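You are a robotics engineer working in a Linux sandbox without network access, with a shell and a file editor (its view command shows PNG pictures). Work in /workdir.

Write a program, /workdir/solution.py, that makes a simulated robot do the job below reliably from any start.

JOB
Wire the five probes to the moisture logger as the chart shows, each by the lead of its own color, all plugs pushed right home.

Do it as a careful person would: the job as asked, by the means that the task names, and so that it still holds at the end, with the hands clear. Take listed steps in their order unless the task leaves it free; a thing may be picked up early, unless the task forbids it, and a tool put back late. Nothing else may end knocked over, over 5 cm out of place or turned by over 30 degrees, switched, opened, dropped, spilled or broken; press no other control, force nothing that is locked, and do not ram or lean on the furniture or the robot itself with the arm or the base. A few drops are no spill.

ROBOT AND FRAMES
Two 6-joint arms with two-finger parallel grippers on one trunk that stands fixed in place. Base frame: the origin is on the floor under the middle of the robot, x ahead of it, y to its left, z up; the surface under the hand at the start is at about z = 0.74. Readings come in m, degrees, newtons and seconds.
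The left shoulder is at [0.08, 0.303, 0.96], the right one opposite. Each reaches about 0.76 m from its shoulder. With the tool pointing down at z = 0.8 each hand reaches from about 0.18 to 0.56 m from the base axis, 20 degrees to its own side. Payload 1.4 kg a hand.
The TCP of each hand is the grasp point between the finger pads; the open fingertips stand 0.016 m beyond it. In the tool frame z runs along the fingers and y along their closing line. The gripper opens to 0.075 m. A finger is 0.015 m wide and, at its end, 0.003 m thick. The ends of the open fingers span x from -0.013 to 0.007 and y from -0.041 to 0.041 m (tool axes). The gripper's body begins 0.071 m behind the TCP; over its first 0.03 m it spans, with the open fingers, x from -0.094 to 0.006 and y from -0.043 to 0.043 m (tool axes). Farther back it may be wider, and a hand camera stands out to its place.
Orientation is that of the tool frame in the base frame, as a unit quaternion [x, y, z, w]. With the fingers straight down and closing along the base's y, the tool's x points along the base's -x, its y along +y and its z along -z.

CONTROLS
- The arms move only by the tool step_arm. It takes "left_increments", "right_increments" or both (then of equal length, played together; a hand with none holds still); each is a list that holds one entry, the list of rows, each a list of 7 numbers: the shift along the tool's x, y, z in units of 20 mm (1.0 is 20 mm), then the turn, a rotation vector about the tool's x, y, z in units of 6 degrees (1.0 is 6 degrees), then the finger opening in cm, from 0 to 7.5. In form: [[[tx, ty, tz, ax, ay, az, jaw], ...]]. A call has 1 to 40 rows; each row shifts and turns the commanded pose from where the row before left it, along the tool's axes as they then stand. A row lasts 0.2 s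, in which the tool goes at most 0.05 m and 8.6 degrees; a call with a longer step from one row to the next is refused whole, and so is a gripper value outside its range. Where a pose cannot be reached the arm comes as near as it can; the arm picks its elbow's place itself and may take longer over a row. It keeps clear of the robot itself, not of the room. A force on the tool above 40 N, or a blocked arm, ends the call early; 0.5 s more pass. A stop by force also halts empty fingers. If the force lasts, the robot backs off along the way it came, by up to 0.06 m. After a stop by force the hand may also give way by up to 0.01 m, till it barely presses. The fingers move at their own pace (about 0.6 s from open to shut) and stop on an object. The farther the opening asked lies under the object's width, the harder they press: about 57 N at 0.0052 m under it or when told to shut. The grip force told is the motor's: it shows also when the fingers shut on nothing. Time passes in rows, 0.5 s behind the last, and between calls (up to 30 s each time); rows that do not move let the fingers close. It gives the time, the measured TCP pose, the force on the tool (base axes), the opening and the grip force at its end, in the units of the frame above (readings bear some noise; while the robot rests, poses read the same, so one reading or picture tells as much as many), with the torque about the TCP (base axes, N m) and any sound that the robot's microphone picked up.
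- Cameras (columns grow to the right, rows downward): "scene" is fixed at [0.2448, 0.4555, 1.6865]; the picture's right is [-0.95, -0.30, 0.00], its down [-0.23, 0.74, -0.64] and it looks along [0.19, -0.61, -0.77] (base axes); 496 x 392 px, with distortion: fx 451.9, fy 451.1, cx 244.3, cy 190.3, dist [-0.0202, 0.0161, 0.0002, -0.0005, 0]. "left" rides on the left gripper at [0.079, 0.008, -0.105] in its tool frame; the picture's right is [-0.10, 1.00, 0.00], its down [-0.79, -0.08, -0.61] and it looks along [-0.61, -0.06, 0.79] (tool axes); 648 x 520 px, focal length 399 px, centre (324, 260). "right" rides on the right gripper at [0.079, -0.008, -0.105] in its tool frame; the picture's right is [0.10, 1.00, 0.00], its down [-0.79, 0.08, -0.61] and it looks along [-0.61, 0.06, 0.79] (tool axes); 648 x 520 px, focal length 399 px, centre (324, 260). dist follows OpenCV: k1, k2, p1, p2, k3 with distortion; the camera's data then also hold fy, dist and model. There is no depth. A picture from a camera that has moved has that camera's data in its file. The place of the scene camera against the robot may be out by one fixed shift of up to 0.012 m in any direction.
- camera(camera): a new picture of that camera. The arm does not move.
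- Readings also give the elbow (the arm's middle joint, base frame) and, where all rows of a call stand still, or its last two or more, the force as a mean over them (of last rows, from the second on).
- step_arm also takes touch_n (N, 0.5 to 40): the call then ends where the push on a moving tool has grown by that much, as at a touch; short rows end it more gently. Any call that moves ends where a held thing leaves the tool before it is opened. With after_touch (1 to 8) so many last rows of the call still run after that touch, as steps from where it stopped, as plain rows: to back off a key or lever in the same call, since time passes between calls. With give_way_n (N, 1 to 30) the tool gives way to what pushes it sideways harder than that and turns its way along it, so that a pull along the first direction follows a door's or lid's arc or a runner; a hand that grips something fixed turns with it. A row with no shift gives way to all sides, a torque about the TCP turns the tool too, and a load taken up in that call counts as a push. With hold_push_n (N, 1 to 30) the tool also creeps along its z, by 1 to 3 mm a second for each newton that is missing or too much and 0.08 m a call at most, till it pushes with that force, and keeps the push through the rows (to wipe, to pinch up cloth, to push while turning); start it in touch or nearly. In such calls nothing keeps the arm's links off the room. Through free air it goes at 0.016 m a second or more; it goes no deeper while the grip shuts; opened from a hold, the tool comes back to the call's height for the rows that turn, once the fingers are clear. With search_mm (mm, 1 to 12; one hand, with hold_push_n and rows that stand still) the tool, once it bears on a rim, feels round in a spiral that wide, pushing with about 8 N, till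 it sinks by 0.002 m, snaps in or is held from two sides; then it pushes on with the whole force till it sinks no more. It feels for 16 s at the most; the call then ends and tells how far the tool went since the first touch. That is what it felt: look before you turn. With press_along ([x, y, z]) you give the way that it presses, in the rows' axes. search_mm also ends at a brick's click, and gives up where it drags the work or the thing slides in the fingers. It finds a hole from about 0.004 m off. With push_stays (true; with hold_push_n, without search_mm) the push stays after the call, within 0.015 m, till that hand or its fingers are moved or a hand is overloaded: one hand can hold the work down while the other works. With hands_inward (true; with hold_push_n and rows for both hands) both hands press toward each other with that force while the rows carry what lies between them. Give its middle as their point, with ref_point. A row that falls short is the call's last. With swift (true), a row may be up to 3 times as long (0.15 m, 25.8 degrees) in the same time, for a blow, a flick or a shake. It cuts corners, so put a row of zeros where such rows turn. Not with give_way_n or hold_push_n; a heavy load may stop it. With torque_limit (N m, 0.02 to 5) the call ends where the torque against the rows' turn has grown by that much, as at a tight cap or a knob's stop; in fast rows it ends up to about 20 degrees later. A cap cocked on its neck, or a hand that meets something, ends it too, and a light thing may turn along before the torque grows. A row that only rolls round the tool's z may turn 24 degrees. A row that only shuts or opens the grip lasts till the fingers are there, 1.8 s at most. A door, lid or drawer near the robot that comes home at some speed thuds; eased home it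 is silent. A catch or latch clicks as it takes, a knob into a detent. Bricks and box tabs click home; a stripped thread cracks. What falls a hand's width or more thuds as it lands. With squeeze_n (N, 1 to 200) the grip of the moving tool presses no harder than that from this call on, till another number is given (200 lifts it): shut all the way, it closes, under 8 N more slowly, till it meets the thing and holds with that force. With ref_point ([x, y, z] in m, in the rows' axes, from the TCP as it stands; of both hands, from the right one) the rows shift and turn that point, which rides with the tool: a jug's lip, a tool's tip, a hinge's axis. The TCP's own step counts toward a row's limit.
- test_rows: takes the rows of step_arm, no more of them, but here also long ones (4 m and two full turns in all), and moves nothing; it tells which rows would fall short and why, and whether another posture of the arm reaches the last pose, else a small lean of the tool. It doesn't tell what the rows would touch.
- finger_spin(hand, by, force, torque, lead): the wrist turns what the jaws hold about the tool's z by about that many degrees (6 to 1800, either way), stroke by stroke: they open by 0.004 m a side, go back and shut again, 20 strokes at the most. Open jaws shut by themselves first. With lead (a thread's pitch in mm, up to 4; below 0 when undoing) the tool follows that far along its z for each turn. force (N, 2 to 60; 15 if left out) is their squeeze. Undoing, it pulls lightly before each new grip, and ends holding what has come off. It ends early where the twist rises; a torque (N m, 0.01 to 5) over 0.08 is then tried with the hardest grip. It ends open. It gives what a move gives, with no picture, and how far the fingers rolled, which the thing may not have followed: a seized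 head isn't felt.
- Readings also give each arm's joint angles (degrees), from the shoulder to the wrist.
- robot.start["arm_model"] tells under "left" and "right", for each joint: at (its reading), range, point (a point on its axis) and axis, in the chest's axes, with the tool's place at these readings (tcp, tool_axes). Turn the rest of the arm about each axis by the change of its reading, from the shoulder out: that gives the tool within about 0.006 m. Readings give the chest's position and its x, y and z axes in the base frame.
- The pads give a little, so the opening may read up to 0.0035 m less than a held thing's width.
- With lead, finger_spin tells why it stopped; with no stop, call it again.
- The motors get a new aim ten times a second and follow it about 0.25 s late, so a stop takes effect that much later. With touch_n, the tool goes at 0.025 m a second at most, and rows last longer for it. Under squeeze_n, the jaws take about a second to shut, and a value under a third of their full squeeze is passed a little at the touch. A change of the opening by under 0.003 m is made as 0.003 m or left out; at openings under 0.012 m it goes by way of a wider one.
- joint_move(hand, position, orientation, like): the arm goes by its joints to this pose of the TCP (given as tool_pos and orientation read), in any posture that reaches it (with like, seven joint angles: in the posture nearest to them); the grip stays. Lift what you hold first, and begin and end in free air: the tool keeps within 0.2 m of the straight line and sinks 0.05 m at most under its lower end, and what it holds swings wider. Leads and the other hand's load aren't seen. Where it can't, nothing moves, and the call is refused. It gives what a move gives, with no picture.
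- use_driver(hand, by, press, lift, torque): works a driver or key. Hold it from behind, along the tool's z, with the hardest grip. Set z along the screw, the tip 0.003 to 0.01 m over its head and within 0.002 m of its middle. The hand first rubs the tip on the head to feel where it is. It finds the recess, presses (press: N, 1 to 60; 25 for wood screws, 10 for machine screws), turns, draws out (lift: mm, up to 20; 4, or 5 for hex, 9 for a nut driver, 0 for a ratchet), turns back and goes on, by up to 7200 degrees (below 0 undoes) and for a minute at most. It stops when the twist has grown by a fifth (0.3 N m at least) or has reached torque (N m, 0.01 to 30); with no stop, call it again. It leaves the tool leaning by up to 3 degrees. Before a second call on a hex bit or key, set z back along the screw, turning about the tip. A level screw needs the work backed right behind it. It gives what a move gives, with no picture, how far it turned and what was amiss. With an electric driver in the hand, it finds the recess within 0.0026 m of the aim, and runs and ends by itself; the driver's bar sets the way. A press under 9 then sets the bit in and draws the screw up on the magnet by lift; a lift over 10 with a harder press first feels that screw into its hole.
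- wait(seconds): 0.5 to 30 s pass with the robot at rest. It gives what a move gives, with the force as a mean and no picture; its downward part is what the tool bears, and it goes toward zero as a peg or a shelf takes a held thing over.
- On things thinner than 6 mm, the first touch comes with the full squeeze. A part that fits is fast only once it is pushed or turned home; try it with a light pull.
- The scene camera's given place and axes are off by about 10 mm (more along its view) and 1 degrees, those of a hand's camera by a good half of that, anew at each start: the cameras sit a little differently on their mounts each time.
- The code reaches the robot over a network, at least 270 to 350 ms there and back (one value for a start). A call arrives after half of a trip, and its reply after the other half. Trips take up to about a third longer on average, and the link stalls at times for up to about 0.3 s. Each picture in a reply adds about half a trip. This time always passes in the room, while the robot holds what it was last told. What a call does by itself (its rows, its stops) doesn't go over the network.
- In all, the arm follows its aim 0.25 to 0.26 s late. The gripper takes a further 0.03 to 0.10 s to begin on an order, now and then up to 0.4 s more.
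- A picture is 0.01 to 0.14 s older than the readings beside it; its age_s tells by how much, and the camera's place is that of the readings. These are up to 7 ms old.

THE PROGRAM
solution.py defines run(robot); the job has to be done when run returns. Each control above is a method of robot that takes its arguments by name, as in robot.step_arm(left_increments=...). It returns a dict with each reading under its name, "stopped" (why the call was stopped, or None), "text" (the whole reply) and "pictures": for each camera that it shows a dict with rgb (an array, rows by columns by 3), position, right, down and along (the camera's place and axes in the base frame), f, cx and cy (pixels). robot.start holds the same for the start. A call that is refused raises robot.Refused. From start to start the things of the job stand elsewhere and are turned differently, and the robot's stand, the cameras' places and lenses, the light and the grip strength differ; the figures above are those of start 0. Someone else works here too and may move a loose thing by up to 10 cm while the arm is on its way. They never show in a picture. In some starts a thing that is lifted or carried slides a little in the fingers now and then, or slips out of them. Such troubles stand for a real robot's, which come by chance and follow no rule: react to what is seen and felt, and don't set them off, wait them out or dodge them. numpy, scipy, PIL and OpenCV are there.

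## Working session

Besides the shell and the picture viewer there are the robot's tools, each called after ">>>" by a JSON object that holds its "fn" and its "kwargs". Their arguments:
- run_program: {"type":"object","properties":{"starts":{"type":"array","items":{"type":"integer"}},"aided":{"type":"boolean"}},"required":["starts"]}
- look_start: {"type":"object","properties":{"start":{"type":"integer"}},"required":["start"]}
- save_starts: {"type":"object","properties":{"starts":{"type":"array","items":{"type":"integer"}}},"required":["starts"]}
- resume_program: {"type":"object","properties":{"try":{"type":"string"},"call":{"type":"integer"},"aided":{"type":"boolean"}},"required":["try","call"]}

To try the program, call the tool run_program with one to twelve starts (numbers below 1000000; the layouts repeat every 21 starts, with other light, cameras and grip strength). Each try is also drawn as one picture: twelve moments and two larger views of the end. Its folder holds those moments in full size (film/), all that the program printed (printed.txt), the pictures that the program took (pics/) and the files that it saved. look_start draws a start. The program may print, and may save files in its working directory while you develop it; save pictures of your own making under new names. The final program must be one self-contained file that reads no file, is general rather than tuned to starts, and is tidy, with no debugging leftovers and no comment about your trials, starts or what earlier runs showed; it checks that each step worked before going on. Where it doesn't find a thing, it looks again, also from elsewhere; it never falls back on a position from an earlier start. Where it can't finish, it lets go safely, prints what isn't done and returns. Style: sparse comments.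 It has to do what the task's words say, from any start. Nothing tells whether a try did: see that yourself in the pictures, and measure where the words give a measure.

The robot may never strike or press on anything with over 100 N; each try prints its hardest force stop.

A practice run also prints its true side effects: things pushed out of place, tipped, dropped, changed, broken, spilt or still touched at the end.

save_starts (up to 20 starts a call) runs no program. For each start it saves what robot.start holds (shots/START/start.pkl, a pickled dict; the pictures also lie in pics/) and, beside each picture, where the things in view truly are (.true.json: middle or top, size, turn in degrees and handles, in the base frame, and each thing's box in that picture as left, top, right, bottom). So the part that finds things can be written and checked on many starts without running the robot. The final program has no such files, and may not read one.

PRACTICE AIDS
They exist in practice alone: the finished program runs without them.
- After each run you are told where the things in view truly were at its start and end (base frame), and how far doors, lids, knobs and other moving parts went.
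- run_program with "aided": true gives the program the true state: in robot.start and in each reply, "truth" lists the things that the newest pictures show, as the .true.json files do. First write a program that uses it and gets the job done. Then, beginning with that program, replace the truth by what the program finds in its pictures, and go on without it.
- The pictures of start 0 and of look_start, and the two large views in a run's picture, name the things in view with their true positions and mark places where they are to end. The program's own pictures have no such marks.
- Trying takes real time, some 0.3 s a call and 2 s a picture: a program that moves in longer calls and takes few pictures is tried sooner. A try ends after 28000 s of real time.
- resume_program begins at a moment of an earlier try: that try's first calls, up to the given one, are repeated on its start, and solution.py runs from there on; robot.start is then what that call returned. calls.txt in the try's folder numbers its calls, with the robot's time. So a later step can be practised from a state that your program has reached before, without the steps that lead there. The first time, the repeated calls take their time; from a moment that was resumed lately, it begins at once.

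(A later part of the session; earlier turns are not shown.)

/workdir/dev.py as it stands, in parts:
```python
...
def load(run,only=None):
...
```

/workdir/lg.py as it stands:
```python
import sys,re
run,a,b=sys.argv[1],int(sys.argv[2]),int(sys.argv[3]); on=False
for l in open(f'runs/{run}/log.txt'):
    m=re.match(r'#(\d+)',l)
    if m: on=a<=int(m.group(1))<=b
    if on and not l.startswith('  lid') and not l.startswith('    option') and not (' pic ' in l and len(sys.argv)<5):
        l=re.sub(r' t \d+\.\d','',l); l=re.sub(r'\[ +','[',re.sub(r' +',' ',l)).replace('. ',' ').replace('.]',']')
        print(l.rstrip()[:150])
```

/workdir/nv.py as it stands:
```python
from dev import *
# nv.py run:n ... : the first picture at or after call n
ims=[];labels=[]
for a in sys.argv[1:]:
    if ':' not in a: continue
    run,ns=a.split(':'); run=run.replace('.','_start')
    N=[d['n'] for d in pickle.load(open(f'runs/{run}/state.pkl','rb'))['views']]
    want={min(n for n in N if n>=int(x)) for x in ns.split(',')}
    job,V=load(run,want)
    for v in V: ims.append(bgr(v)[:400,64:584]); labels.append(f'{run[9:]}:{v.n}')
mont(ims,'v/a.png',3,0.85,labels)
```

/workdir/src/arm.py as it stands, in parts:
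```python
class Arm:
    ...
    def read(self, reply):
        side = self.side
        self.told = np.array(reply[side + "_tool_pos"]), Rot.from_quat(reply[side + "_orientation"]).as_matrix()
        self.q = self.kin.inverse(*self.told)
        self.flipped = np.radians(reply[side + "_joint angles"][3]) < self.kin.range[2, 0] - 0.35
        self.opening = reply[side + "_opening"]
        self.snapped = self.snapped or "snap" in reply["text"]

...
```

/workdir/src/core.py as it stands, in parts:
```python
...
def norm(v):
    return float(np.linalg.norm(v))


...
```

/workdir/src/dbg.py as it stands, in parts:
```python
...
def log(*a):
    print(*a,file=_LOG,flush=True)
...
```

```bash
cd /workdir; cat > pv.py <<'E'
import glob,re,sys,math
def nums(s): return [float(x) for x in re.findall(r'-?\d+\.?\d*(?:e-?\d+)?',s)]
rows=[]
for d in sorted(glob.glob('runs/'+sys.argv[1]+'*')):
    L=open(d+'/log.txt').read().split('\n'); n=0; last=None; end=''
    for i,l in enumerate(L):
        if l.startswith('#'): n=int(l.split()[0][1:]); side=l.split()[1] if l.split()[1]!='pic' else l.split()[2]
        if l.startswith('plan '): end=l.split()[1][0]+l.split()[2][:2]
        if l.startswith('  held'): last=l
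        if l.startswith('wall'):
            w=nums(l); H=[]; st=[]; F=[]
            for m in L[i+1:]:
                if m.startswith(('wall','hoist','FAILED','  hole')): break
                if m.startswith('  stage'): st.append(nums(m)[0])
                if m.startswith('  held'): H.append(m)
            fin=H[len(st)] if len(H)>len(st) else H[-1] if H else last
            base=(80,303 if side=='left' else -303); rad=math.degrees(math.atan2(w[1]-base[1],w[0]-base[0])); inw=math.degrees(math.atan2(w[4],w[3]))
            roll=(inw-rad)%360-180
            a=nums(fin)[1]
            rows.append((a>33,d[-7:],n,end,side[0],'a0 %3d s%3d'%(nums(last)[1],nums(last)[2]),'r %3d roll %4d'%(math.hypot(w[0]-base[0],w[1]-base[1]),roll),'w %d,%d'%(w[0],w[1]),'st %.2f'%(st[-1] if st else 0),'-> %3d s%3d'%(a,nums(fin)[2]),fin.split('TRUE')[-1] if 'TRUE' in fin else ''))
print(len(rows),sum(r[0] for r in rows))
for r in sorted(rows):
    if r[0] or len(sys.argv)>2: print(*r[1:])
E
python3 pv.py 022
```

```text
153 56
_start5 435 gpo l a0 101 s  0 r 522 roll    6 w 571,126 st 1.00 ->  99 s  0  104
_start5 448 gpo l a0  99 s  0 r 525 roll    8 w 565,102 st 1.00 -> 100 s  0  102
_start5 463 gpo l a0  99 s  0 r 527 roll   10 w 562,90 st 1.00 -> 101 s  0  103
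_start9 156 ypr r a0 102 s  1 r 472 roll  -94 w 525,-145 st 1.40 ->  65 s  0  70/116
_start9 310 bpr r a0  86 s  2 r 464 roll  103 w 476,-61 st 0.77 ->  44 s  0  -4/45
_start9 524 gpr r a0  84 s  0 r 351 roll  -15 w 416,-200 st 1.00 ->  69 s  0  77
_start9 728 rpo r a0  95 s  3 r 470 roll  -16 w 538,-412 st 1.00 ->  82 s  3  84/124
_start9 741 rpo r a0  82 s  3 r 470 roll  -16 w 538,-412 st 0.60 ->  39 s  2  3/35
start10 162 ypr r a0  75 s  3 r 340 roll   64 w 379,-141 st 0.80 ->  37 s  2  -0/36
start10 174 ypr r a0  37 s  2 r 340 roll   64 w 379,-141 st 0.60 ->  35 s  2  -10/30
start10 448 bpr r a0 104 s -6 r 457 roll   63 w 528,-211 st 0.60 ->  41 s  2  -14/64
start10 901 gpr r a0  86 s -1 r 457 roll   63 w 528,-211 st 1.16 ->  44 s -1  3/51
start11 338 bpr l a0  75 s  1 r 489 roll  -56 w 463,-1 st 1.00 ->  56 s  2  -22/74
start11 390 bpr r a0  82 s  0 r 356 roll  -19 w 415,-183 st 1.40 ->  61 s  0  73/117
start11 481 gpo r a0  92 s  0 r 356 roll  -19 w 415,-183 st 1.00 ->  85 s  0  90/112
start11 494 gpo r a0  85 s  0 r 356 roll  -19 w 415,-183 st 1.40 ->  68 s  0  75/119
start11 637 gpr r a0  67 s  3 r 355 roll   55 w 372,-100 st 1.00 ->  37 s  3  12/42
start11 739 rpo r a0  90 s  0 r 356 roll  -19 w 415,-183 st 1.00 ->  80 s  0  89/115
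start11 815 rpr r a0  82 s  4 r 356 roll  -19 w 415,-183 st 1.00 ->  67 s  4  75/129
start12 555 gpr r a0  86 s  1 r 412 roll  -17 w 469,-167 st 0.96 ->  37 s  1  28/38
start13 361 bpr r a0  82 s  3 r 458 roll  101 w 463,-50 st 0.66 ->  44 s  3  0/40
start13 413 gpo r a0  86 s  0 r 470 roll   30 w 535,-184 st 1.00 ->  79 s  0  83/123
start13 488 gpr l a0  67 s  1 r 434 roll  114 w 479,132 st 1.20 ->  68 s  1  76/126
start13 503 gpr l a0  68 s  1 r 434 roll  114 w 479,132 st 1.00 ->  70 s  1  80/124
start13 516 gpr l a0  70 s  1 r 434 roll  114 w 479,132 st 1.40 ->  57 s  0  70
start13 588 gpr r a0  96 s  5 r 462 roll   44 w 525,-176 st 1.39 ->  49 s  5  -18/50
start13 605 gpr r a0  49 s  5 r 355 roll   55 w 370,-97 st 1.00 ->  37 s  4  -0/44
start13 680 rpo r a0 103 s  0 r 468 roll  -46 w 534,-413 st 1.00 ->  94 s  0  96/112
start13 720 rpo r a0  93 s  5 r 432 roll  -89 w 496,-418 st 1.00 ->  33 s  5  -5/35
start14 405 bpo r a0  74 s  1 r 363 roll  -84 w 442,-331 st 1.00 ->  37 s  1  -6/38
start14 418 bpo r a0  37 s  1 r 363 roll  -84 w 442,-331 st 0.00 ->  38 s  0  38
start14 425 bpo r a0  38 s  0 r 363 roll  -84 w 442,-331 st 0.00 ->  40 s  1  38
start14 661 bpr r a0  82 s -3 r 404 roll    5 w 467,-418 st 1.40 ->  70 s -3  76
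start14 1087 rpr r a0  82 s  0 r 410 roll    9 w 471,-426 st 1.40 ->  69 s  1  56
start15 328 gpo l a0  95 s -2 r 456 roll   40 w 534,336 st 1.00 ->  93 s -1  95/111
start15 341 gpo l a0  93 s -1 r 456 roll   40 w 534,336 st 1.00 ->  69 s -1  72
start15 463 rpo l a0 104 s  3 r 470 roll  -50 w 506,104 st 1.00 ->  56 s  3  91/117
start15 759 wpr l a0  85 s  2 r 434 roll  -93 w 468,109 st 1.00 ->  56 s  2  -27/61
start16 196 ypr r a0  86 s  4 r 357 roll  -23 w 416,-182 st 1.00 ->  77 s  4  85/119
start16 339 bpr l a0  71 s  5 r 478 roll  -67 w 473,31 st 0.80 ->  42 s  5  2/46
start16 456 gpr l a0  70 s  3 r 456 roll  -66 w 450,36 st 1.00 ->  66 s  4  73
start16 469 gpr l a0  66 s  4 r 456 roll  -66 w 450,36 st 1.00 ->  60 s  4  72
start16 486 gpr l a0  68 s  4 r 456 roll  -66 w 450,36 st 1.00 ->  69 s  3  73
start16 518 gpr l a0  82 s -1 r 456 roll  -66 w 450,36 st 0.00 ->  68 s -1  -13/73
start16 703 rpo r a0  86 s  1 r 467 roll  -35 w 545,-262 st 1.00 ->  75 s  1  80/126
start16 794 rpo r a0  82 s -1 r 419 roll -103 w 482,-419 st 1.00 ->  46 s -1  -14/46
start16 884 rpo r a0  82 s -2 r 419 roll -103 w 482,-419 st 1.00 ->  41 s -1  -9/41
start16 974 rpo r a0  82 s  0 r 419 roll -103 w 482,-419 st 1.00 ->  48 s  0  -16/50
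start16 1062 rpo r a0  82 s -2 r 419 roll -103 w 482,-419 st 1.00 ->  42 s -1  -10/42
start16 1303 rpo r a0  82 s -2 r 419 roll -103 w 482,-419 st 1.00 ->  39 s -1  -4/36
start16 1470 rpo r a0  82 s -1 r 419 roll -103 w 482,-419 st 1.00 ->  37 s -1  -4/34
start16 1637 wpo r a0  67 s  5 r 362 roll   51 w 379,-97 st 1.40 ->  69 s  5  74
start16 1654 wpo r a0  69 s  5 r 362 roll   51 w 379,-97 st 1.00 ->  72 s  5  78
start16 1667 wpo r a0  72 s  5 r 362 roll   51 w 379,-97 st 1.00 -> 100 s  6  102/110
start17 330 gpo l a0  84 s  1 r 463 roll   42 w 543,321 st 1.37 ->  75 s  1  80/116
start17 409 gpr l a0  82 s  5 r 335 roll   -2 w 414,331 st 1.00 ->  71 s  5  80/126
```

```bash
cd /workdir; python3 pv.py 022 all | awk 'NR>1' | head -97 | cut -c4-100 | sort -k6,6n | awk '{$1=$1};1' | tail -62; python3 lg.py 022_start11 479 512 | cut -c1-150
```

```text
rt10 376 bpo r a0 68 s 3 r 322 roll -72 w 393,-380 st 0.91 -> 22 s 1 5/23
rt11 279 bpo r a0 68 s 1 r 295 roll -82 w 373,-340 st 0.96 -> 19 s 0 8/22
rt11 511 gpo r a0 68 s 0 r 356 roll -19 w 415,-183 st 1.38 -> 24 s -3 8/30
rt12 218 ypr r a0 68 s 4 r 408 roll 59 w 425,-84 st 1.06 -> 24 s 2 4/24
rt13 911 wpr r a0 68 s 10 r 294 roll -82 w 372,-337 st 1.02 -> 17 s 9 14/16
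rt14 75 ypo r a0 68 s 6 r 415 roll 60 w 437,-91 st 0.90 -> 22 s 4 8/22
rt16 391 gpo r a0 68 s 4 r 473 roll -21 w 550,-250 st 1.26 -> 20 s 2 8/23
rt16 73 ypo r a0 68 s 6 r 362 roll 51 w 379,-97 st 1.14 -> 19 s 4 9/21
rt17 197 bpo l a0 68 s 1 r 325 roll -63 w 378,172 st 1.00 -> 11 s -2 12/16
art9 537 gpr r a0 69 s 0 r 344 roll 59 w 372,-119 st 1.00 -> 17 s -3 17/25
rt14 1104 rpr r a0 69 s 1 r 410 roll 9 w 471,-426 st 1.14 -> 27 s -1 12/24
rt15 158 ypr l a0 69 s 7 r 323 roll -64 w 380,182 st 0.92 -> 22 s 6 10/20
rt15 354 gpo l a0 69 s -1 r 456 roll 40 w 534,336 st 0.80 -> 33 s -3 -6/36
rt16 1704 wpo r a0 69 s 4 r 287 roll -93 w 365,-271 st 0.93 -> 22 s 2 8/22
rt17 275 bpr l a0 69 s 3 r 308 roll 71 w 368,412 st 1.08 -> 22 s 1 6/24
rt14 678 bpr r a0 70 s -3 r 405 roll 7 w 465,-431 st 0.76 -> 31 s -6 6/34
rt15 658 wpo l a0 70 s 3 r 323 roll -64 w 380,182 st 1.00 -> 28 s 1 0/30
rt15 717 wpr l a0 70 s 8 r 323 roll -64 w 380,182 st 1.40 -> 12 s 6 14/15
art5 592 gpo r a0 71 s 6 r 404 roll 59 w 432,-105 st 1.00 -> 21 s 3 5/23
rt17 422 gpr l a0 71 s 5 r 308 roll 71 w 368,412 st 0.68 -> 27 s 4 6/24
rt17 548 rpo l a0 72 s 2 r 325 roll -63 w 378,172 st 0.86 -> 20 s 1 8/20
art9 684 gpr r a0 74 s 2 r 344 roll 59 w 372,-119 st 1.00 -> 26 s 0 15/27
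rt10 613 bpr r a0 74 s 5 r 340 roll 64 w 379,-141 st 1.00 -> 15 s 4 14/16
rt14 132 ypr r a0 74 s -1 r 363 roll -84 w 442,-331 st 1.20 -> 0 s -9 0/24
rt14 168 ypr r a0 74 s 3 r 363 roll -84 w 442,-331 st 0.91 -> 17 s 0 10/22
rt16 1754 wpr r a0 74 s 6 r 287 roll -93 w 365,-271 st 1.00 -> 23 s 3 11/19
art9 373 gpo r a0 75 s 4 r 468 roll 7 w 544,-241 st 1.10 -> 25 s 2 8/22
art9 487 gpr r a0 75 s 3 r 344 roll 59 w 372,-119 st 1.00 -> 19 s 1 19/21
rt10 1043 rpo r a0 75 s 1 r 322 roll -72 w 393,-380 st 1.00 -> 15 s -1 14/16
rt10 676 gpo r a0 75 s 1 r 322 roll -72 w 393,-380 st 1.00 -> 15 s -1 10/18
rt14 624 bpr r a0 75 s -2 r 371 roll 75 w 450,-280 st 1.00 -> 19 s -5 19/23
rt14 927 rpr r a0 75 s 3 r 370 roll 78 w 449,-276 st 1.22 -> 14 s 0 12/14
rt16 716 rpo r a0 75 s 1 r 467 roll -35 w 545,-262 st 1.06 -> 28 s 0 6/26
rt17 347 gpo l a0 75 s 1 r 463 roll 42 w 543,321 st 1.06 -> 22 s -1 7/23
rt13 216 ypr r a0 76 s 6 r 294 roll -82 w 372,-337 st 0.98 -> 18 s 3 12/20
rt14 561 bpo r a0 76 s 10 r 372 roll 77 w 451,-272 st 1.38 -> 29 s 7 6/28
rt17 148 ypr l a0 76 s 6 r 308 roll 71 w 368,412 st 1.00 -> 23 s 4 6/22
rt10 1093 rpr r a0 77 s 4 r 322 roll -72 w 393,-380 st 1.00 -> 22 s 2 8/24
rt10 95 ypo r a0 77 s 3 r 340 roll 64 w 379,-141 st 1.00 -> 19 s 1 8/20
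rt11 216 ypr r a0 77 s 3 r 355 roll 55 w 372,-100 st 1.00 -> 21 s 2 5/23
rt13 854 wpo r a0 77 s 3 r 355 roll 55 w 370,-97 st 1.00 -> 20 s 1 5/23
rt15 575 rpr l a0 77 s 7 r 323 roll -64 w 380,182 st 1.00 -> 31 s 6 2/28
rt16 209 ypr r a0 77 s 4 r 362 roll 51 w 379,-97 st 1.40 -> 32 s 2 -6/38
art9 804 rpr r a0 78 s 9 r 303 roll -77 w 378,-359 st 1.00 -> 16 s 8 14/16
rt15 284 bpr l a0 78 s 4 r 309 roll 70 w 365,421 st 1.09 -> 19 s 2 9/19
rt16 274 bpo r a0 78 s 2 r 286 roll -86 w 364,-336 st 1.00 -> 23 s 0 6/24
art5 194 bpo r a0 79 s 2 r 345 roll -84 w 422,-347 st 0.99 -> 17 s 0 10/20
rt13 426 gpo r a0 79 s 0 r 470 roll 30 w 535,-184 st 1.23 -> 21 s -3 8/22
rt11 752 rpo r a0 80 s 0 r 356 roll -19 w 415,-183 st 1.38 -> 19 s -3 8/20
rt14 1015 rpr r a0 80 s 1 r 368 roll 78 w 447,-277 st 1.30 -> 14 s -4 6/18
rt10 857 gpr r a0 82 s 0 r 457 roll 63 w 528,-211 st 1.27 -> 26 s -2 20/30
rt16 1228 rpo r a0 82 s 0 r 419 roll -103 w 482,-419 st 1.00 -> 31 s 0 4/28
rt16 1394 rpo r a0 82 s 0 r 419 roll -103 w 482,-419 st 1.00 -> 30 s 0 4/26
rt17 89 ypo l a0 82 s 1 r 308 roll 71 w 368,412 st 1.15 -> 19 s 0 4/20
rt13 779 rpr r a0 86 s 1 r 447 roll -65 w 525,-263 st 1.00 -> 23 s 0 8/22
rt13 96 ypo r a0 86 s 3 r 355 roll 55 w 370,-97 st 1.00 -> 20 s 1 6/22
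art5 74 ypo r a0 87 s 3 r 399 roll 59 w 428,-107 st 0.99 -> 21 s 1 8/20
rt11 98 ypo r a0 88 s 2 r 355 roll 55 w 372,-100 st 1.00 -> 20 s 0 8/22
rt12 98 ypo r a0 90 s 1 r 404 roll 60 w 426,-93 st 0.76 -> 20 s 2 15/27
rt14 235 ypr r a0 90 s -9 r 363 roll -84 w 442,-331 st 1.00 -> 13 s -8 68
rt16 1150 rpo r a0 90 s -5 r 419 roll -103 w 482,-419 st 1.20 -> 22 s -2 4/18
rt11 596 gpr r a0 103 s 6 r 356 roll -19 w 415,-183 st 1.31 -> 28 s 6 14/30
#479 right p [368.3 -435.8 752.9] lag [-0 2.4 0.3 -0.6 0 -0.1] F [-5.9 0.5 8.4] open 11.8 57.4 elbow 114.4 114.3
#480 right p [368 -428.5 814.5] lag [0.1 -1.7 -0.6 0.6 0.1 0.3] F [0.9 -1.8 -4.5] open 11.8 57.0 elbow 112.6 112.5
 holds True 0.0118
 held 481 green alpha 92.5 [-0.8 0.3] score 6.8 TRUE 95/101
wall [415.4 -183.2 768.3] [-100 -0.3]
#482 right p [456.3 -185.2 838.5] lag [0.2 0.6 0.7 -0.8 0.1 -0.5] F [0.4 -0.7 2.6] open 11.8 57.0 elbow 122.5 122.6
#483 right p [441.3 -188.6 786.2] lag [0.5 1.2 0.4 -3.3 -0.6 0.7] F [0.4 -0.8 2.6] open 11.8 57.1 elbow 127.5 127.6
#484 right p [448.6 -184.5 789.5] lag [0.4 1.2 0.3 -1.1 -0.3 0.4] F [1.3 0.4 2 ] open 12.5 6.8 elbow 127.7 127.7
#485 right p [413.2 -184.9 808.2] lag [-0.4 1.1 -0.9 0.7 -0.8 0.5] F [-7.3 -2 1.7] open 12.5 6.7 elbow 119.2 119.2
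 stage 0.6
 held 486 green alpha 52.0 [-1.2 0.8] score 5.6 TRUE 90
#487 right p [407.4 -182.7 809.9] lag [-0.3 0.8 -0.9 0.8 -0.6 0.4] F [-6.4 -1.9 0.9] open 12.5 6.5 elbow 114.3 114.4
 stage 0.8
 held 488 green alpha 53.0 [-0.9 0.5] score 6.8 TRUE 90/124
#489 right p [401.3 -182.4 813.3] lag [-0.3 1.1 -0.7 0.3 -0.5 -0.6] F [-7.3 -1.6 0.5] open 12.5 6.7 elbow 109.5 109.5
 stage 1.0
 held 490 green alpha 49.0 [-1.2 0.8] score 6.4 TRUE 90/114
#491 right p [422.7 -181.5 815.7] lag [-0.4 1.4 -1 0.7 -0.7 -0.6] F [-6.9 -1.4 0.6] open 12.5 6.4 elbow 103.7 103.8
#492 right p [421.3 -182.2 815.6] lag [-0.3 1.2 -0.7 -0.1 -0.7 -0.4] F [-7.4 -1.1 1.1] open 11.8 59.2 elbow 103.5 103.5
#493 right p [437.8 -183.1 862 ] lag [-0.3 -0.7 -2 0.9 -0.6 -0.6] F [-0.2 0.7 -3.9] open 11.8 59.1 elbow 93.5 93.5
 held 494 green alpha 85.0 [-0.5 0.5] score 7.4 TRUE 90/112
wall [415.4 -183.2 768.3] [-100 -0.3]
#495 right p [454.3 -182.1 836.6] lag [0.3 -1.2 0.3 -1.1 0.6 -0.7] F [7.2 1.4 -0.8] open 11.8 59.6 elbow 107.3 107.4
#496 right p [447.1 -186.7 788.8] lag [0.4 1 1 -3 0.4 0.5] F [0.1 0 1.9] open 11.8 58.5 elbow 112.0 112.1
#497 right p [452.8 -184.7 788.9] lag [0.4 0.9 0.7 -1 0.4 0.3] F [1.1 0 3.6] open 12.5 6.6 elbow 112.4 112.4
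#498 right p [413.3 -184.8 807.5] lag [-0.2 0.9 -0.1 0.5 -0.8 0.4] F [-6.7 -3 0.4] open 12.5 7.1 elbow 113.8 113.8
 stage 0.6
 held 499 green alpha 37.0 [-3.6 0.5] score 6.6 TRUE 75
#500 right p [402.7 -183.1 807.8] lag [-0.2 1 -0.9 0.7 -0.7 0.3] F [-6.3 -2.2 0.6] open 12.5 6.7 elbow 112.8 112.8
 stage 0.8
 held 501 green alpha 54.0 [-2.1 0.5] score 7.7 TRUE 75
#502 right p [396.4 -183 808.9] lag [-0.3 1 -0.9 0.6 -0.8 0.2] F [-6.7 -0.8 0.2] open 12.5 7.0 elbow 111.2 111.3
 stage 1.0
 held 503 green alpha 54.0 [-1.8 0.4] score 7.2 TRUE 75/129
#504 right p [391.1 -182.7 809.4] lag [-0.3 0.9 -0.7 0.4 -0.7 0.3] F [-6 -1.4 0 ] open 12.5 6.9 elbow 109.6 109.6
 stage 1.2
 held 505 green alpha 54.0 [-1.8 0.6] score 6.8 TRUE 74/124
#506 right p [384.8 -182.7 809.2] lag [-0.3 1.3 -1 0.5 -0.7 0.2] F [-7.3 -2 0.3] open 12.5 7.3 elbow 108.4 108.6
 stage 1.4
 held 507 green alpha 53.0 [-1.8 0.6] score 7.0 TRUE 75/119
#508 right p [406 -179.1 811.4] lag [-0.7 1.2 -0.7 0.5 -0.6 -1 ] F [-7.1 -2.6 0.3] open 12.5 7.0 elbow 102.6 102.5
#509 right p [404.8 -180 811.4] lag [-0.7 1.1 -0.6 0.1 -0.7 -0.6] F [-6.5 -1.8 0.2] open 11.8 58.8 elbow 102.5 102.4
#510 right p [426.2 -181.3 858.7] lag [-0.4 -1.6 -0.4 0.3 -0.7 -0.7] F [-1.8 0.5 -3.7] open 11.8 59.1 elbow 90.8 90.9
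 held 511 green alpha 68.5 [-0.9 -0.1] score 8.3 TRUE 75/119
wall [415.4 -183.2 768.3] [-100 -0.3]
#512 right p [463.1 -182.4 836.1] lag [-0.5 0.4 -0.4 -0.9 0.2 -0.8] F [-7.8 -1.4 0.2] open 11.8 59.3 elbow 83.4 83.4
```

```bash
cd /workdir; python3 nv.py 022.11:486,488,490,499,501,503 022.13:493,495,497 && echo ok
```

```text
ok
```

View /workdir/v/a.png

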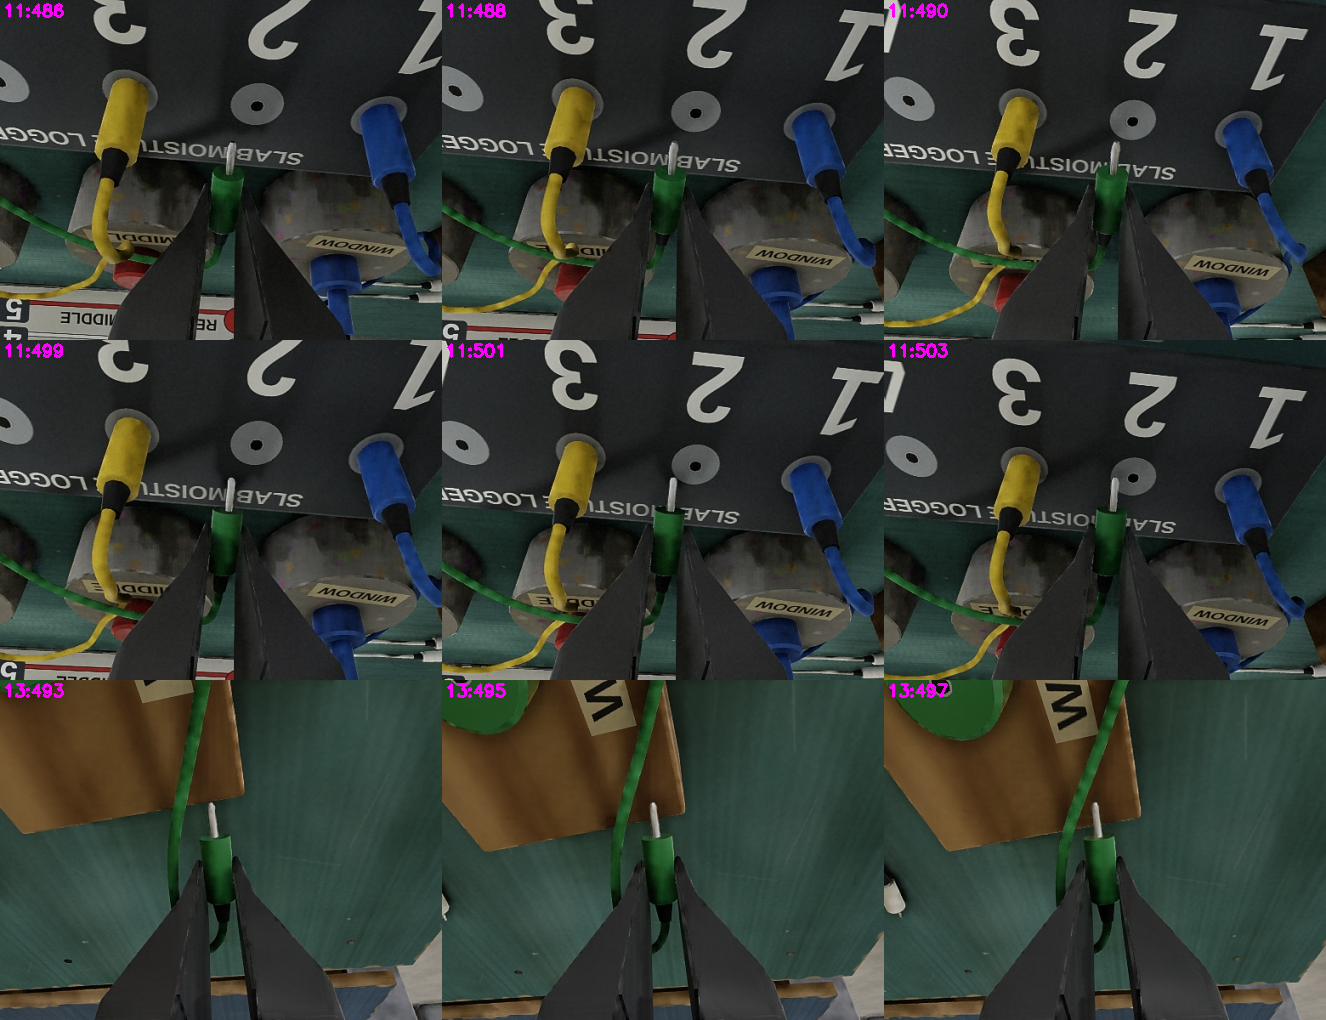

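```bash
cd /workdir; for a in "17 720 725" "15 633 638" "10 1139 1144" "16 1563 1568"; do set -- $a; echo "== $1"; python3 lg.py 022_start$1 $2 $3 | cut -c1-140; grep -h "^#.*stopped" runs/022_start$1/log.txt | awk -v a=$2 -v b=$3 '{n=substr($1,2)+0} n>=a&&n<=b' | sed 's/.*stopped/stopped/' | cut -c1-300; done
```

```text
== 17
#720 left p [606.5 541.6 754.5] lag [-0.1 1.6 0.1 0.2 -0.1 -0.2] F [-4.6 -0.7 3 ] open 2.0 23.2 elbow 43.2 43.1
#721 left p [606.5 541.6 754.5] lag [-0.1 1.6 0.1 0.2 -0.1 -0.2] F [-4.5 -1.5 4.2] open 2.8 11.2 elbow 43.2 43.1
#722 left p [600.3 526.4 767.2] lag [0.3 -1.8 0.8 0.8 0.7 0.6] F [11.1 3.6 -2.2] open 2.9 10.9 elbow 47.8 47.5
 holds True 0.0029
hoist [381.1 112.2 740 ] [661.8 -133.3 740 ] 26.2 [63.1 36.8]
#723 left p [595.3 534.1 1014.9] lag [1.4 -15.7 0.3 -55.8 0.4 -14.5] F [0.7 0.3 0.5] open 0.8 0.0 elbow 47.0 46.9 ['stopped in row 16 (left 
! LOST
#725 left p [595.1 534.5 1014.7] lag [0 -0 0 -0 -0.1 0 ] F [-0.4 -0.2 0.4] open 23.9 0.1 elbow 47.0 46.9
stopped in row 16 (left hand): the held thing left the tool; the commanded pose is now the measured one']
== 15
#633 left p [584.3 -23.4 1388.7] lag [0.3 1.2 -1.3 0.3 -0.7 -0.5] F [-9.5 8 -8.8] open 10.3 45.0 elbow 42.3 42.2
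#634 left p [673.5 -75.5 1210 ] lag [-0.4 1 -1.3 -1.4 -0.5 -0.7] F [-11.3 7.6 -3 ] open 10.3 45.7 elbow 44.2 44.1
#635 left p [371 86 776.3] lag [-0.3 1 0.7 -1.5 -0.4 0.5] F [-0.4 -1.1 2.1] open 10.3 45.6 elbow 95.8 95.8
#636 left p [373.5 86.1 766.2] lag [-0.5 1.7 1.7 -2 -1.3 0.3] F [0 0.4 2 ] open 0.0 40.0 elbow 97.6 97.5 ['stopped in row 4 (left hand): the
! LOST
#638 left p [374 85.9 766.6] lag [-0.1 0.2 -0.2 0.3 -0.2 0 ] F [-0.3 -0.6 0 ] open 24.0 0.2 elbow 97.5 97.7
stopped in row 4 (left hand): the held thing left the tool; the commanded pose is now the measured one']
== 10
#1139 left p [559.9 208.6 1379.8] lag [0.3 -1.3 -0.1 -1.2 0.6 0.5] F [5.6 1.1 5.8] open 12.2 52.6 elbow 47.0 46.7
#1140 left p [624.7 145.3 1382.5] lag [0.5 0.8 -0.8 -1.2 0.5 0.5] F [-10.4 3.1 -9.2] open 12.2 52.7 elbow 42.6 42.6
#1141 left p [622.1 146.1 1218.2] lag [0.5 1.1 0.4 0.6 0.4 -0.7] F [0.5 0.3 2.7] open 12.2 52.4 elbow 48.4 48.3
#1142 left p [403.2 -50.2 859.8] lag [1.1 11.2 3.1 -8.5 3.3 1.6] F [-2.1 3.2 5.4] open 12.2 53.0 elbow 70.6 70.6 ['stopped in row 40 (left h
#1144 left p [398.8 -46.2 861.4] lag [0.1 0.3 0 -1.6 0.2 0.2] F [0.5 0.9 1.5] open 23.7 0.1 elbow 70.5 70.6
stopped in row 40 (left hand): the force on the tool passed its limit at 40 N (the readings are from after the stop); the commanded pose is now the measured one']
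== 16
#1563 left p [600.9 233 1215.7] lag [-0.2 0.9 0.4 0.6 -0.3 0.5] F [-3.6 -0.1 -0.7] open 11.8 57.6 elbow 48.8 48.8
#1564 left p [374 19.6 813.8] lag [2.1 6.4 3.5 -9.4 -7 -0.2] F [1.2 6.9 22.4] open 11.8 57.3 elbow 73.6 73.6
#1565 left p [376 21.8 813.8] lag [2.1 6.4 3.5 -9.4 -7 -0.2] F [0.7 7.2 23.3] open 11.8 58.2 elbow 73.7 73.6
#1566 left p [374.4 16.4 801.6] lag [1.5 5 3.1 -7.5 -6.6 0.1] F [1.6 -2.7 2.3] open 24.0 0.0 elbow 73.7 74.0 ['stopped in row 1 (left hand):
#1568 left p [375.8 18.3 848.7] lag [0.2 -1.2 -1.8 1.5 -0.3 0.1] F [-0.1 -0.2 -3.4] open 24.0 0.0 elbow 69.3 69.2
CHECKPOINT 1568
stopped in row 1 (left hand): the force on the tool passed its limit at 40 N (the readings are from after the stop); the commanded pose is now the measured one']
```

```bash
cd /workdir; cat > mv.py <<'E'
# when did the logger and probes truly move
import pickle,sys,numpy as np,glob
for d in sorted(glob.glob('runs/'+sys.argv[1]+'*')):
    V=pickle.load(open(d+'/state.pkl','rb'))['views']; last={}; out=[]
    for v in V:
        for t in v['truth'] or []:
            k=t['name']
            if 'plug' in k or 'lead' in k or 'table' in k: continue
            c=np.array(t['centre'][:2])*1000; y=t.get('yaw',0)
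            if k in last and (np.linalg.norm(c-last[k][0])>7 or abs((y-last[k][1]+90)%180-90)>4 and 'logger' in k): out.append(f"{k[:14]} {last[k][2]}-{v['n']}:{(c-last[k][0]).round().astype(int)}{int((y-last[k][1]+90)%180-90)}")
            last[k]=c,y,v['n']
    print(d[-7:],'; '.join(out))
E
python3 mv.py 022 | cut -c1-900
```

```text
start10 long walnut bl 4-4:[72  0]2; long walnut bl 6-6:[-72   0]-2; long walnut bl 6-6:[144   0]0; long walnut bl 6-10:[-144    0]0; oak test block 924-957:[ 10 -31]7; oak test block 957-959:[-29  18]12; oak test block 967-969:[5 5]-49; oak test block 971-973:[-10 -11]0; oak test block 973-981:[-81 -69]23; oak test block 998-1124:[-24  70]-53; oak test block 1129-1149:[ 39 -91]2; oak test block 1227-1246:[-7 -5]4
start11 long walnut bl 4-4:[72  0]2; long walnut bl 6-6:[-72   0]-2; oak test block 338-343:[2 7]-2
start12 oak test block 626-659:[-14 -12]-3; oak test block 659-661:[-33 -27]0; oak test block 661-663:[-33 -22]3; oak test block 663-671:[-51 -54]67; oak test block 688-701:[   7 -411]-57; oak test block 718-737:[-75 183]-16; oak test block 817-829:[  14 -123]6; oak test block 829-831:[-13 106]-4; oak test block 831-833:[ 33 -42]20; oak test block 833-835:[-16  95]-32; oak test block 835-837:[-21   9]48; oak test block 837-839:[ 27 -22]-17; oak test block 839-841:[-5 78]-66; oak test block 841-843:[ -24 -305]-63; oak test block 843-845:[  8 -18]-7; oak test block 845-847:[12  1]-7; oak test block 853-855:[-68 124]-16; oak test block 855-857:[ 38 -77]71; oak test block 857-859:[-12  81]-69; oak test block 859-861:[  32 -123]36; oak test block 861-863:[ 12 -81]31; oak test block 863-865:[34 62]-56; oak test block 865-867:[ 26 146]-42; oak test block 867-869:[  7 -57]-58; oak test block 869
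start13 long walnut bl 4-6:[72  0]2; oak test block 488-493:[  1 -12]5; long walnut bl 6-767:[-72   0]-2
start14 moisture logge 373-482:[  -9 -180]-9
start15 
start16 long walnut bl 4-4:[72  0]2; long walnut bl 6-6:[-72   0]-2; oak test block 456-461:[ 3 10]-3; moisture logge 525-537:[ -2 124]5; moisture logge 1648-1650:[ 4 -9]-1; moisture logge 1654-1659:[ -5 -21]0; moisture logge 1674-1676:[-3 -8]0
start17 air probe stan 908-914:[-44 297]-20; air probe stan 914-916:[  1 -14]-2; air probe stan 916-918:[ 3 26]5
_start5 long walnut bl 4-4:[72  0]2; long walnut bl 4-6:[-72   0]-2; long walnut bl 6-6:[72  0]2; long walnut bl 6-6:[72  0]-2; oak test block 435-440:[-11   3]5; oak test block 448-453:[-10   2]2
_start9 long walnut bl 4-6:[72  0]2; window slab co 167-169:[-2 13]1
```

```bash
cd /workdir; python3 lg.py 022_start16 518 540 | cut -c1-150; echo; python3 lg.py 022_start14 380 392 | cut -c1-150;  python3 lg.py 022_start14 126 152 | cut -c1-150
```

```text
 held 518 green alpha 82.0 [-1.5 -0.8] score 5.7 TRUE 73/107
wall [450.9 36.6 773 ] [20.8 97.8]
#519 left p [440 -8.3 849.9] lag [-0.4 1.3 0.7 -0.7 0.2 -0.6] F [-4.3 1.2 2.9] open 12.2 56.4 elbow 68.8 68.9
#520 left p [443.2 -6.9 803.8] lag [-0.8 1.6 1.1 -0.5 1 -1 ] F [1.3 -1.3 3.6] open 12.2 56.0 elbow 74.3 74.2
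#521 left p [446.5 -7.8 801.8] lag [-0.7 1.4 0.9 0.6 1 -0.8] F [-1.3 -1.9 2.2] open 14.4 9.0 elbow 74.3 74.4
#522 left p [441.2 -30.7 804.7] lag [0.3 1.2 -0.6 0.2 0.7 0.9] F [-9 5.5 0.9] open 14.4 9.7 elbow 71.3 71.0
#523 left p [440.8 -23.1 799.7] lag [0.3 0.7 -0.6 -0.6 -0.3 -0.4] F [-3.3 2.4 0.8] open 12.8 55.4 elbow 71.0 71.0
#524 left p [437 -44.9 846.6] lag [0.2 -1.8 -0.7 0.2 -1.1 -0.3] F [2.2 -0.5 -1.8] open 12.5 53.9 elbow 62.0 62.2
 held 525 green alpha 68.5 [-1.2 -0.5] score 5.8 TRUE -13/73
#526 left p [414.1 -20.5 872 ] lag [-0.3 -1.7 0.9 -0.1 -0.9 -0.7] F [6.6 -5.2 -0.1] open 12.5 53.7 elbow 71.8 71.7
 held 527 green alpha 69.0 [-0 -0.8] score 5.9 TRUE -13/73
#528 left p [387.7 -5.6 897.5] lag [-0.5 -1.7 0.7 0.9 -0.2 -0.9] F [5.7 -4.8 -0.5] open 12.8 55.3 elbow 79.0 78.9
 held 529 green alpha 73.5 [-0 -0.5] score 6.2 TRUE -13/73
#530 left p [369.5 -2.3 925.6] lag [-0.8 -2.1 0.9 4.1 2 -0.8] F [7.2 -9.2 -1.9] open 12.8 56.1 elbow 84.0 84.0
FAILED green probe
put down 6.9 (array([382.3, -47.5, 740 ]), array([-47.9, -87.8]))
#531 left p [410.6 3.1 819.9] lag [-0.2 1.8 0.1 -0.1 0.9 0.5] F [0.4 -0.9 2 ] open 11.8 50.1 elbow 74.1 74.0
#532 left p [406.1 -9 798.1] lag [1.9 4.1 0.4 -2.3 -0.1 1.3] F [-1.5 7.1 11.9] open 11.8 49.9 elbow 75.1 75.2
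#533 left p [407.8 -7.4 796.6] lag [1.9 5.7 1.9 -5.7 -1.2 1.2] F [-5.1 11.7 18.7] open 11.8 49.9 elbow 74.7 74.6
#534 left p [411.8 -9.6 796.8] lag [1.9 5.6 2.1 -4.9 -1.3 1.1] F [-1 8.2 18.5] open 24.0 0.8 elbow 74.5 74.4
#535 left p [403.5 -21.8 843.9] lag [0.4 -1.5 -1.1 1.3 -0.4 0.7] F [0 0.1 -3.3] open 23.7 0.1 elbow 69.2 69.3
CHECKPOINT 535
#536 left p [359.1 5.6 909.4] lag [0.4 -1.8 1.1 -0.7 0.4 -0.7] F [4.9 -5.1 1.1] open 74.6 0.1 elbow 64.0 64.0
located green [393.1 -81.3 746.5][-52.8 84.9] 1 views TRUE [396.5 -17.1 809 ]86 [372.5 -48.1 797 ]1
plan green probe inf
 by plug left [393.1 -81.3 746.5] 7.9 14.8
 by plug right [393.1 -81.3 746.5] 5.9 14.1
grasp right 0.0065 [393.1 -81.3 746.5] cost 5.9 [-140 0 0] 0.039999026535611555
#538 left p [207 563.3 1051 ] lag [-0.4 -1.3 1.1 -0.7 -0.6 0.1] F [2.9 4 4.2] open 74.6 0.1 elbow 95.5 95.6

#380 right p [441.7 -505.7 769.7] lag [0.4 1.7 -1.1 -0.4 -1.1 0.6] F [-3.7 2.4 2.3] open 22.0 0.0 elbow 91.1 91.1
#381 right p [441.4 -498.3 753.7] lag [0.4 1.3 0.3 -0.6 -0.7 0.8] F [-0.7 0.6 2.2] open 22.0 0.0 elbow 91.6 91.7
#382 right p [442.6 -499.6 752.2] lag [0.4 1.6 -0.8 -1.6 -0.7 0.7] F [-7.9 5.7 3.5] open 22.0 0.0 elbow 91.2 91.1
#383 right p [441.9 -499.9 752.3] lag [0.1 2.3 -0.4 0.1 -0 -0.2] F [-5.5 4.4 6.9] open 22.0 0.2 elbow 91.3 91.3
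 off [4.7 -1.8 2.8]
#384 right p [444.1 -501.7 751.1] lag [0.1 1.7 0.3 0.2 0.1 -0.2] F [-3.8 4 5.2] open 5.2 21.3 elbow 90.6 90.6
#385 right p [444.2 -501.2 751 ] lag [0.1 1.7 0.4 0 0.2 -0.1] F [-2.2 1.3 5.4] open 5.2 10.6 elbow 90.6 90.5
#386 right p [427.9 -507.8 766.4] lag [0 -2 0.5 0.3 0.3 -0.4] F [2.3 -1.3 -2.8] open 5.2 11.0 elbow 91.0 91.0
 holds True 0.0052
draw [456.4 -571 740 ] 14.4 [60.7 107.7]
#387 right p [454.4 -483 1028.2] lag [0.3 -0.9 0.3 0 -0.3 -0.6] F [6.3 -1.7 2.2] open 5.2 11.7 elbow 73.8 73.9
#388 right p [450.8 -494.1 775.3] lag [0.3 1.6 -0.1 -0.6 -0.4 0.6] F [0.8 -0.1 2.4] open 5.2 11.3 elbow 87.0 86.9
#389 right p [450.7 -494.1 775.1] lag [0.3 1.6 -0.1 -0.5 -0.4 0.5] F [-1.5 -0.7 2 ] open 24.4 0.0 elbow 86.9 86.9
#390 right p [451.7 -494.9 823.5] lag [0.3 -1.3 -1.2 1.1 -0.5 0.6] F [-0.5 -0.5 -2 ] open 24.4 0.1 elbow 83.3 83.3
CHECKPOINT 390
#391 right p [365.1 -438.5 906.1] lag [-0.2 -0.8 0.2 -0.4 0.6 0.8] F [6.1 -2.4 0.3] open 75.2 0.0 elbow 89.2 89.3
located blue [414.7 -394.7 746.5][-68.5 72.8] [420.4 -480.9 746.5][-61.5 -78.9] 1 views TRUE [414.8 -479.3 747 ]90 [409.8 -390.3 747 ]90
plan blue port 2.7
grasp right 0.0065 [414.7 -394.7 746.5] cost 0.3 [-0 0 8] 0.031
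#126 right p [474.9 -492.1 753.7] lag [0.3 0.9 -0.6 -1.1 0.8 0.7] F [-7.4 1.1 1.6] open 31.2 0.0 elbow 94.6 94.5
#127 right p [476 -492.4 752.9] lag [0.2 1.7 0.9 -1 0.5 0.6] F [1.5 -0.8 5.5] open 31.2 0.1 elbow 95.0 95.0
#128 right p [476.1 -492.9 752.7] lag [0 2.1 0.1 -0.3 -0.1 0 ] F [-4.5 2.4 6.1] open 31.2 0.4 elbow 94.8 94.7
 off [0.6 -1.7 4.9]
#129 right p [472.1 -492.9 751.4] lag [0.1 2.1 -0.1 -0.8 -0.3 -0 ] F [-4.3 2.4 5.8] open 12.0 16.7 elbow 94.8 94.9
#130 right p [471.9 -493.3 751.4] lag [0.1 2 -0 -0.9 -0.4 -0.1] F [-4.7 2.3 5.9] open 12.0 49.5 elbow 94.8 94.8
#131 right p [468 -486.3 813.3] lag [0.7 -1.5 -1 1.1 -0.4 1.1] F [-1.1 0.3 -2.8] open 12.0 49.8 elbow 94.7 94.8
 holds True 0.012
 held 132 yellow alpha 74.0 [-1.8 0.5] score 8.5 TRUE 75/90
wall [442.3 -331.2 768.3] [-2.1 100 ]
#133 right p [438.3 -374.8 930.4] lag [0.4 0.9 -0.1 -0.8 0.9 1 ] F [2.7 -1 2.4] open 12.0 50.3 elbow 82.5 82.6
#134 right p [440 -374.8 842 ] lag [0.3 1.1 0.4 -1 1 0.7] F [0.4 -1 2 ] open 12.0 50.1 elbow 96.3 96.3
#135 right p [432 -370.4 792.1] lag [0.5 1.4 -0.1 -2.1 0.9 0.9] F [0.4 -0.2 1.7] open 12.0 49.7 elbow 101.3 101.3
#136 right p [439.2 -370.5 791.9] lag [0.4 1.4 -0.2 -0.3 0.9 0.6] F [1.5 -1.3 1.8] open 12.4 8.2 elbow 101.4 101.4
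#137 right p [441.3 -344 807.1] lag [0.4 -1 -1.4 1.2 -3.8 -0.5] F [-1.1 -1.9 -2.7] open 12.4 4.9 elbow 99.6 99.7
 stage 0.6
 held 138 yellow alpha 49.0 [-1.8 0.6] score 8.4 TRUE -13/51
#139 right p [441.5 -338.6 810.3] lag [1.2 -0.9 -1.3 1 -4.3 0.6] F [0 -3.9 -2.6] open 12.8 6.0 elbow 99.2 99.3
 stage 0.8
 held 140 yellow alpha 39.5 [-2.4 -0.1] score 8.9 TRUE -4/38
#141 right p [442.2 -330.1 812.3] lag [1 -0.9 -0.9 0.6 -3.7 0.6] F [-2.7 -2.9 -2.8] open 12.8 6.1 elbow 98.7 98.7
 stage 1.0
 held 142 yellow alpha 43.0 [-0 0.7] score 7.3 TRUE 11/19
#143 right p [441.9 -321.2 812.5] lag [0.7 -0.8 0.8 0.6 -3.4 0.4] F [5.9 -3.1 -1.1] open 12.8 5.9 elbow 98.9 98.8
 stage 1.2
 held 144 yellow alpha 2.0 [-7.9 -0.6] score 7.4 TRUE 3/23
#145 right p [444.1 -335.4 813.5] lag [-0.5 1.1 -1 -0.6 -0.9 -0.8] F [-5.8 1.2 1.2] open 12.4 5.7 elbow 98.3 98.3
#146 right p [444 -332.5 811.5] lag [-0.4 0.8 -1 -0.5 -0.6 -0.6] F [-8.7 2 0.3] open 12.0 51.5 elbow 98.2 98.3
#147 right p [443.7 -360.8 860.8] lag [-0.2 -1.3 -1.1 0.9 1 -0.7] F [-0.4 1.9 -3.5] open 12.0 51.2 elbow 92.2 92.3
 held 148 yellow alpha 0.0 [-9 -0.3] score 8.3 TRUE 0/24
FAILED yellow probe
put down inf None
#149 right p [443.5 -361.3 861.4] lag [-0.2 -1.4 -0.9 0.6 0.8 -0.6] F [-1 1.8 -3 ] open 24.0 0.1 elbow 92.1 92.1
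#150 right p [443.7 -361 910.3] lag [-0.3 -0.5 -2.2 1.8 0.7 -0.7] F [-0.8 0.8 -4 ] open 24.0 0.1 elbow 85.5 85.5
CHECKPOINT 150
#151 right p [414 -366.3 901.2] lag [-0.2 1.3 0.5 -0.5 -0.7 -0.7] F [1.3 0.4 3.2] open 74.4 0.1 elbow 81.4 81.4
```

```bash
cd /workdir; python3 nv.py 022.16:518,523,529,537 022.14:132,141,146,152,373,392,405,438 && echo ok
```

```text
ok
```

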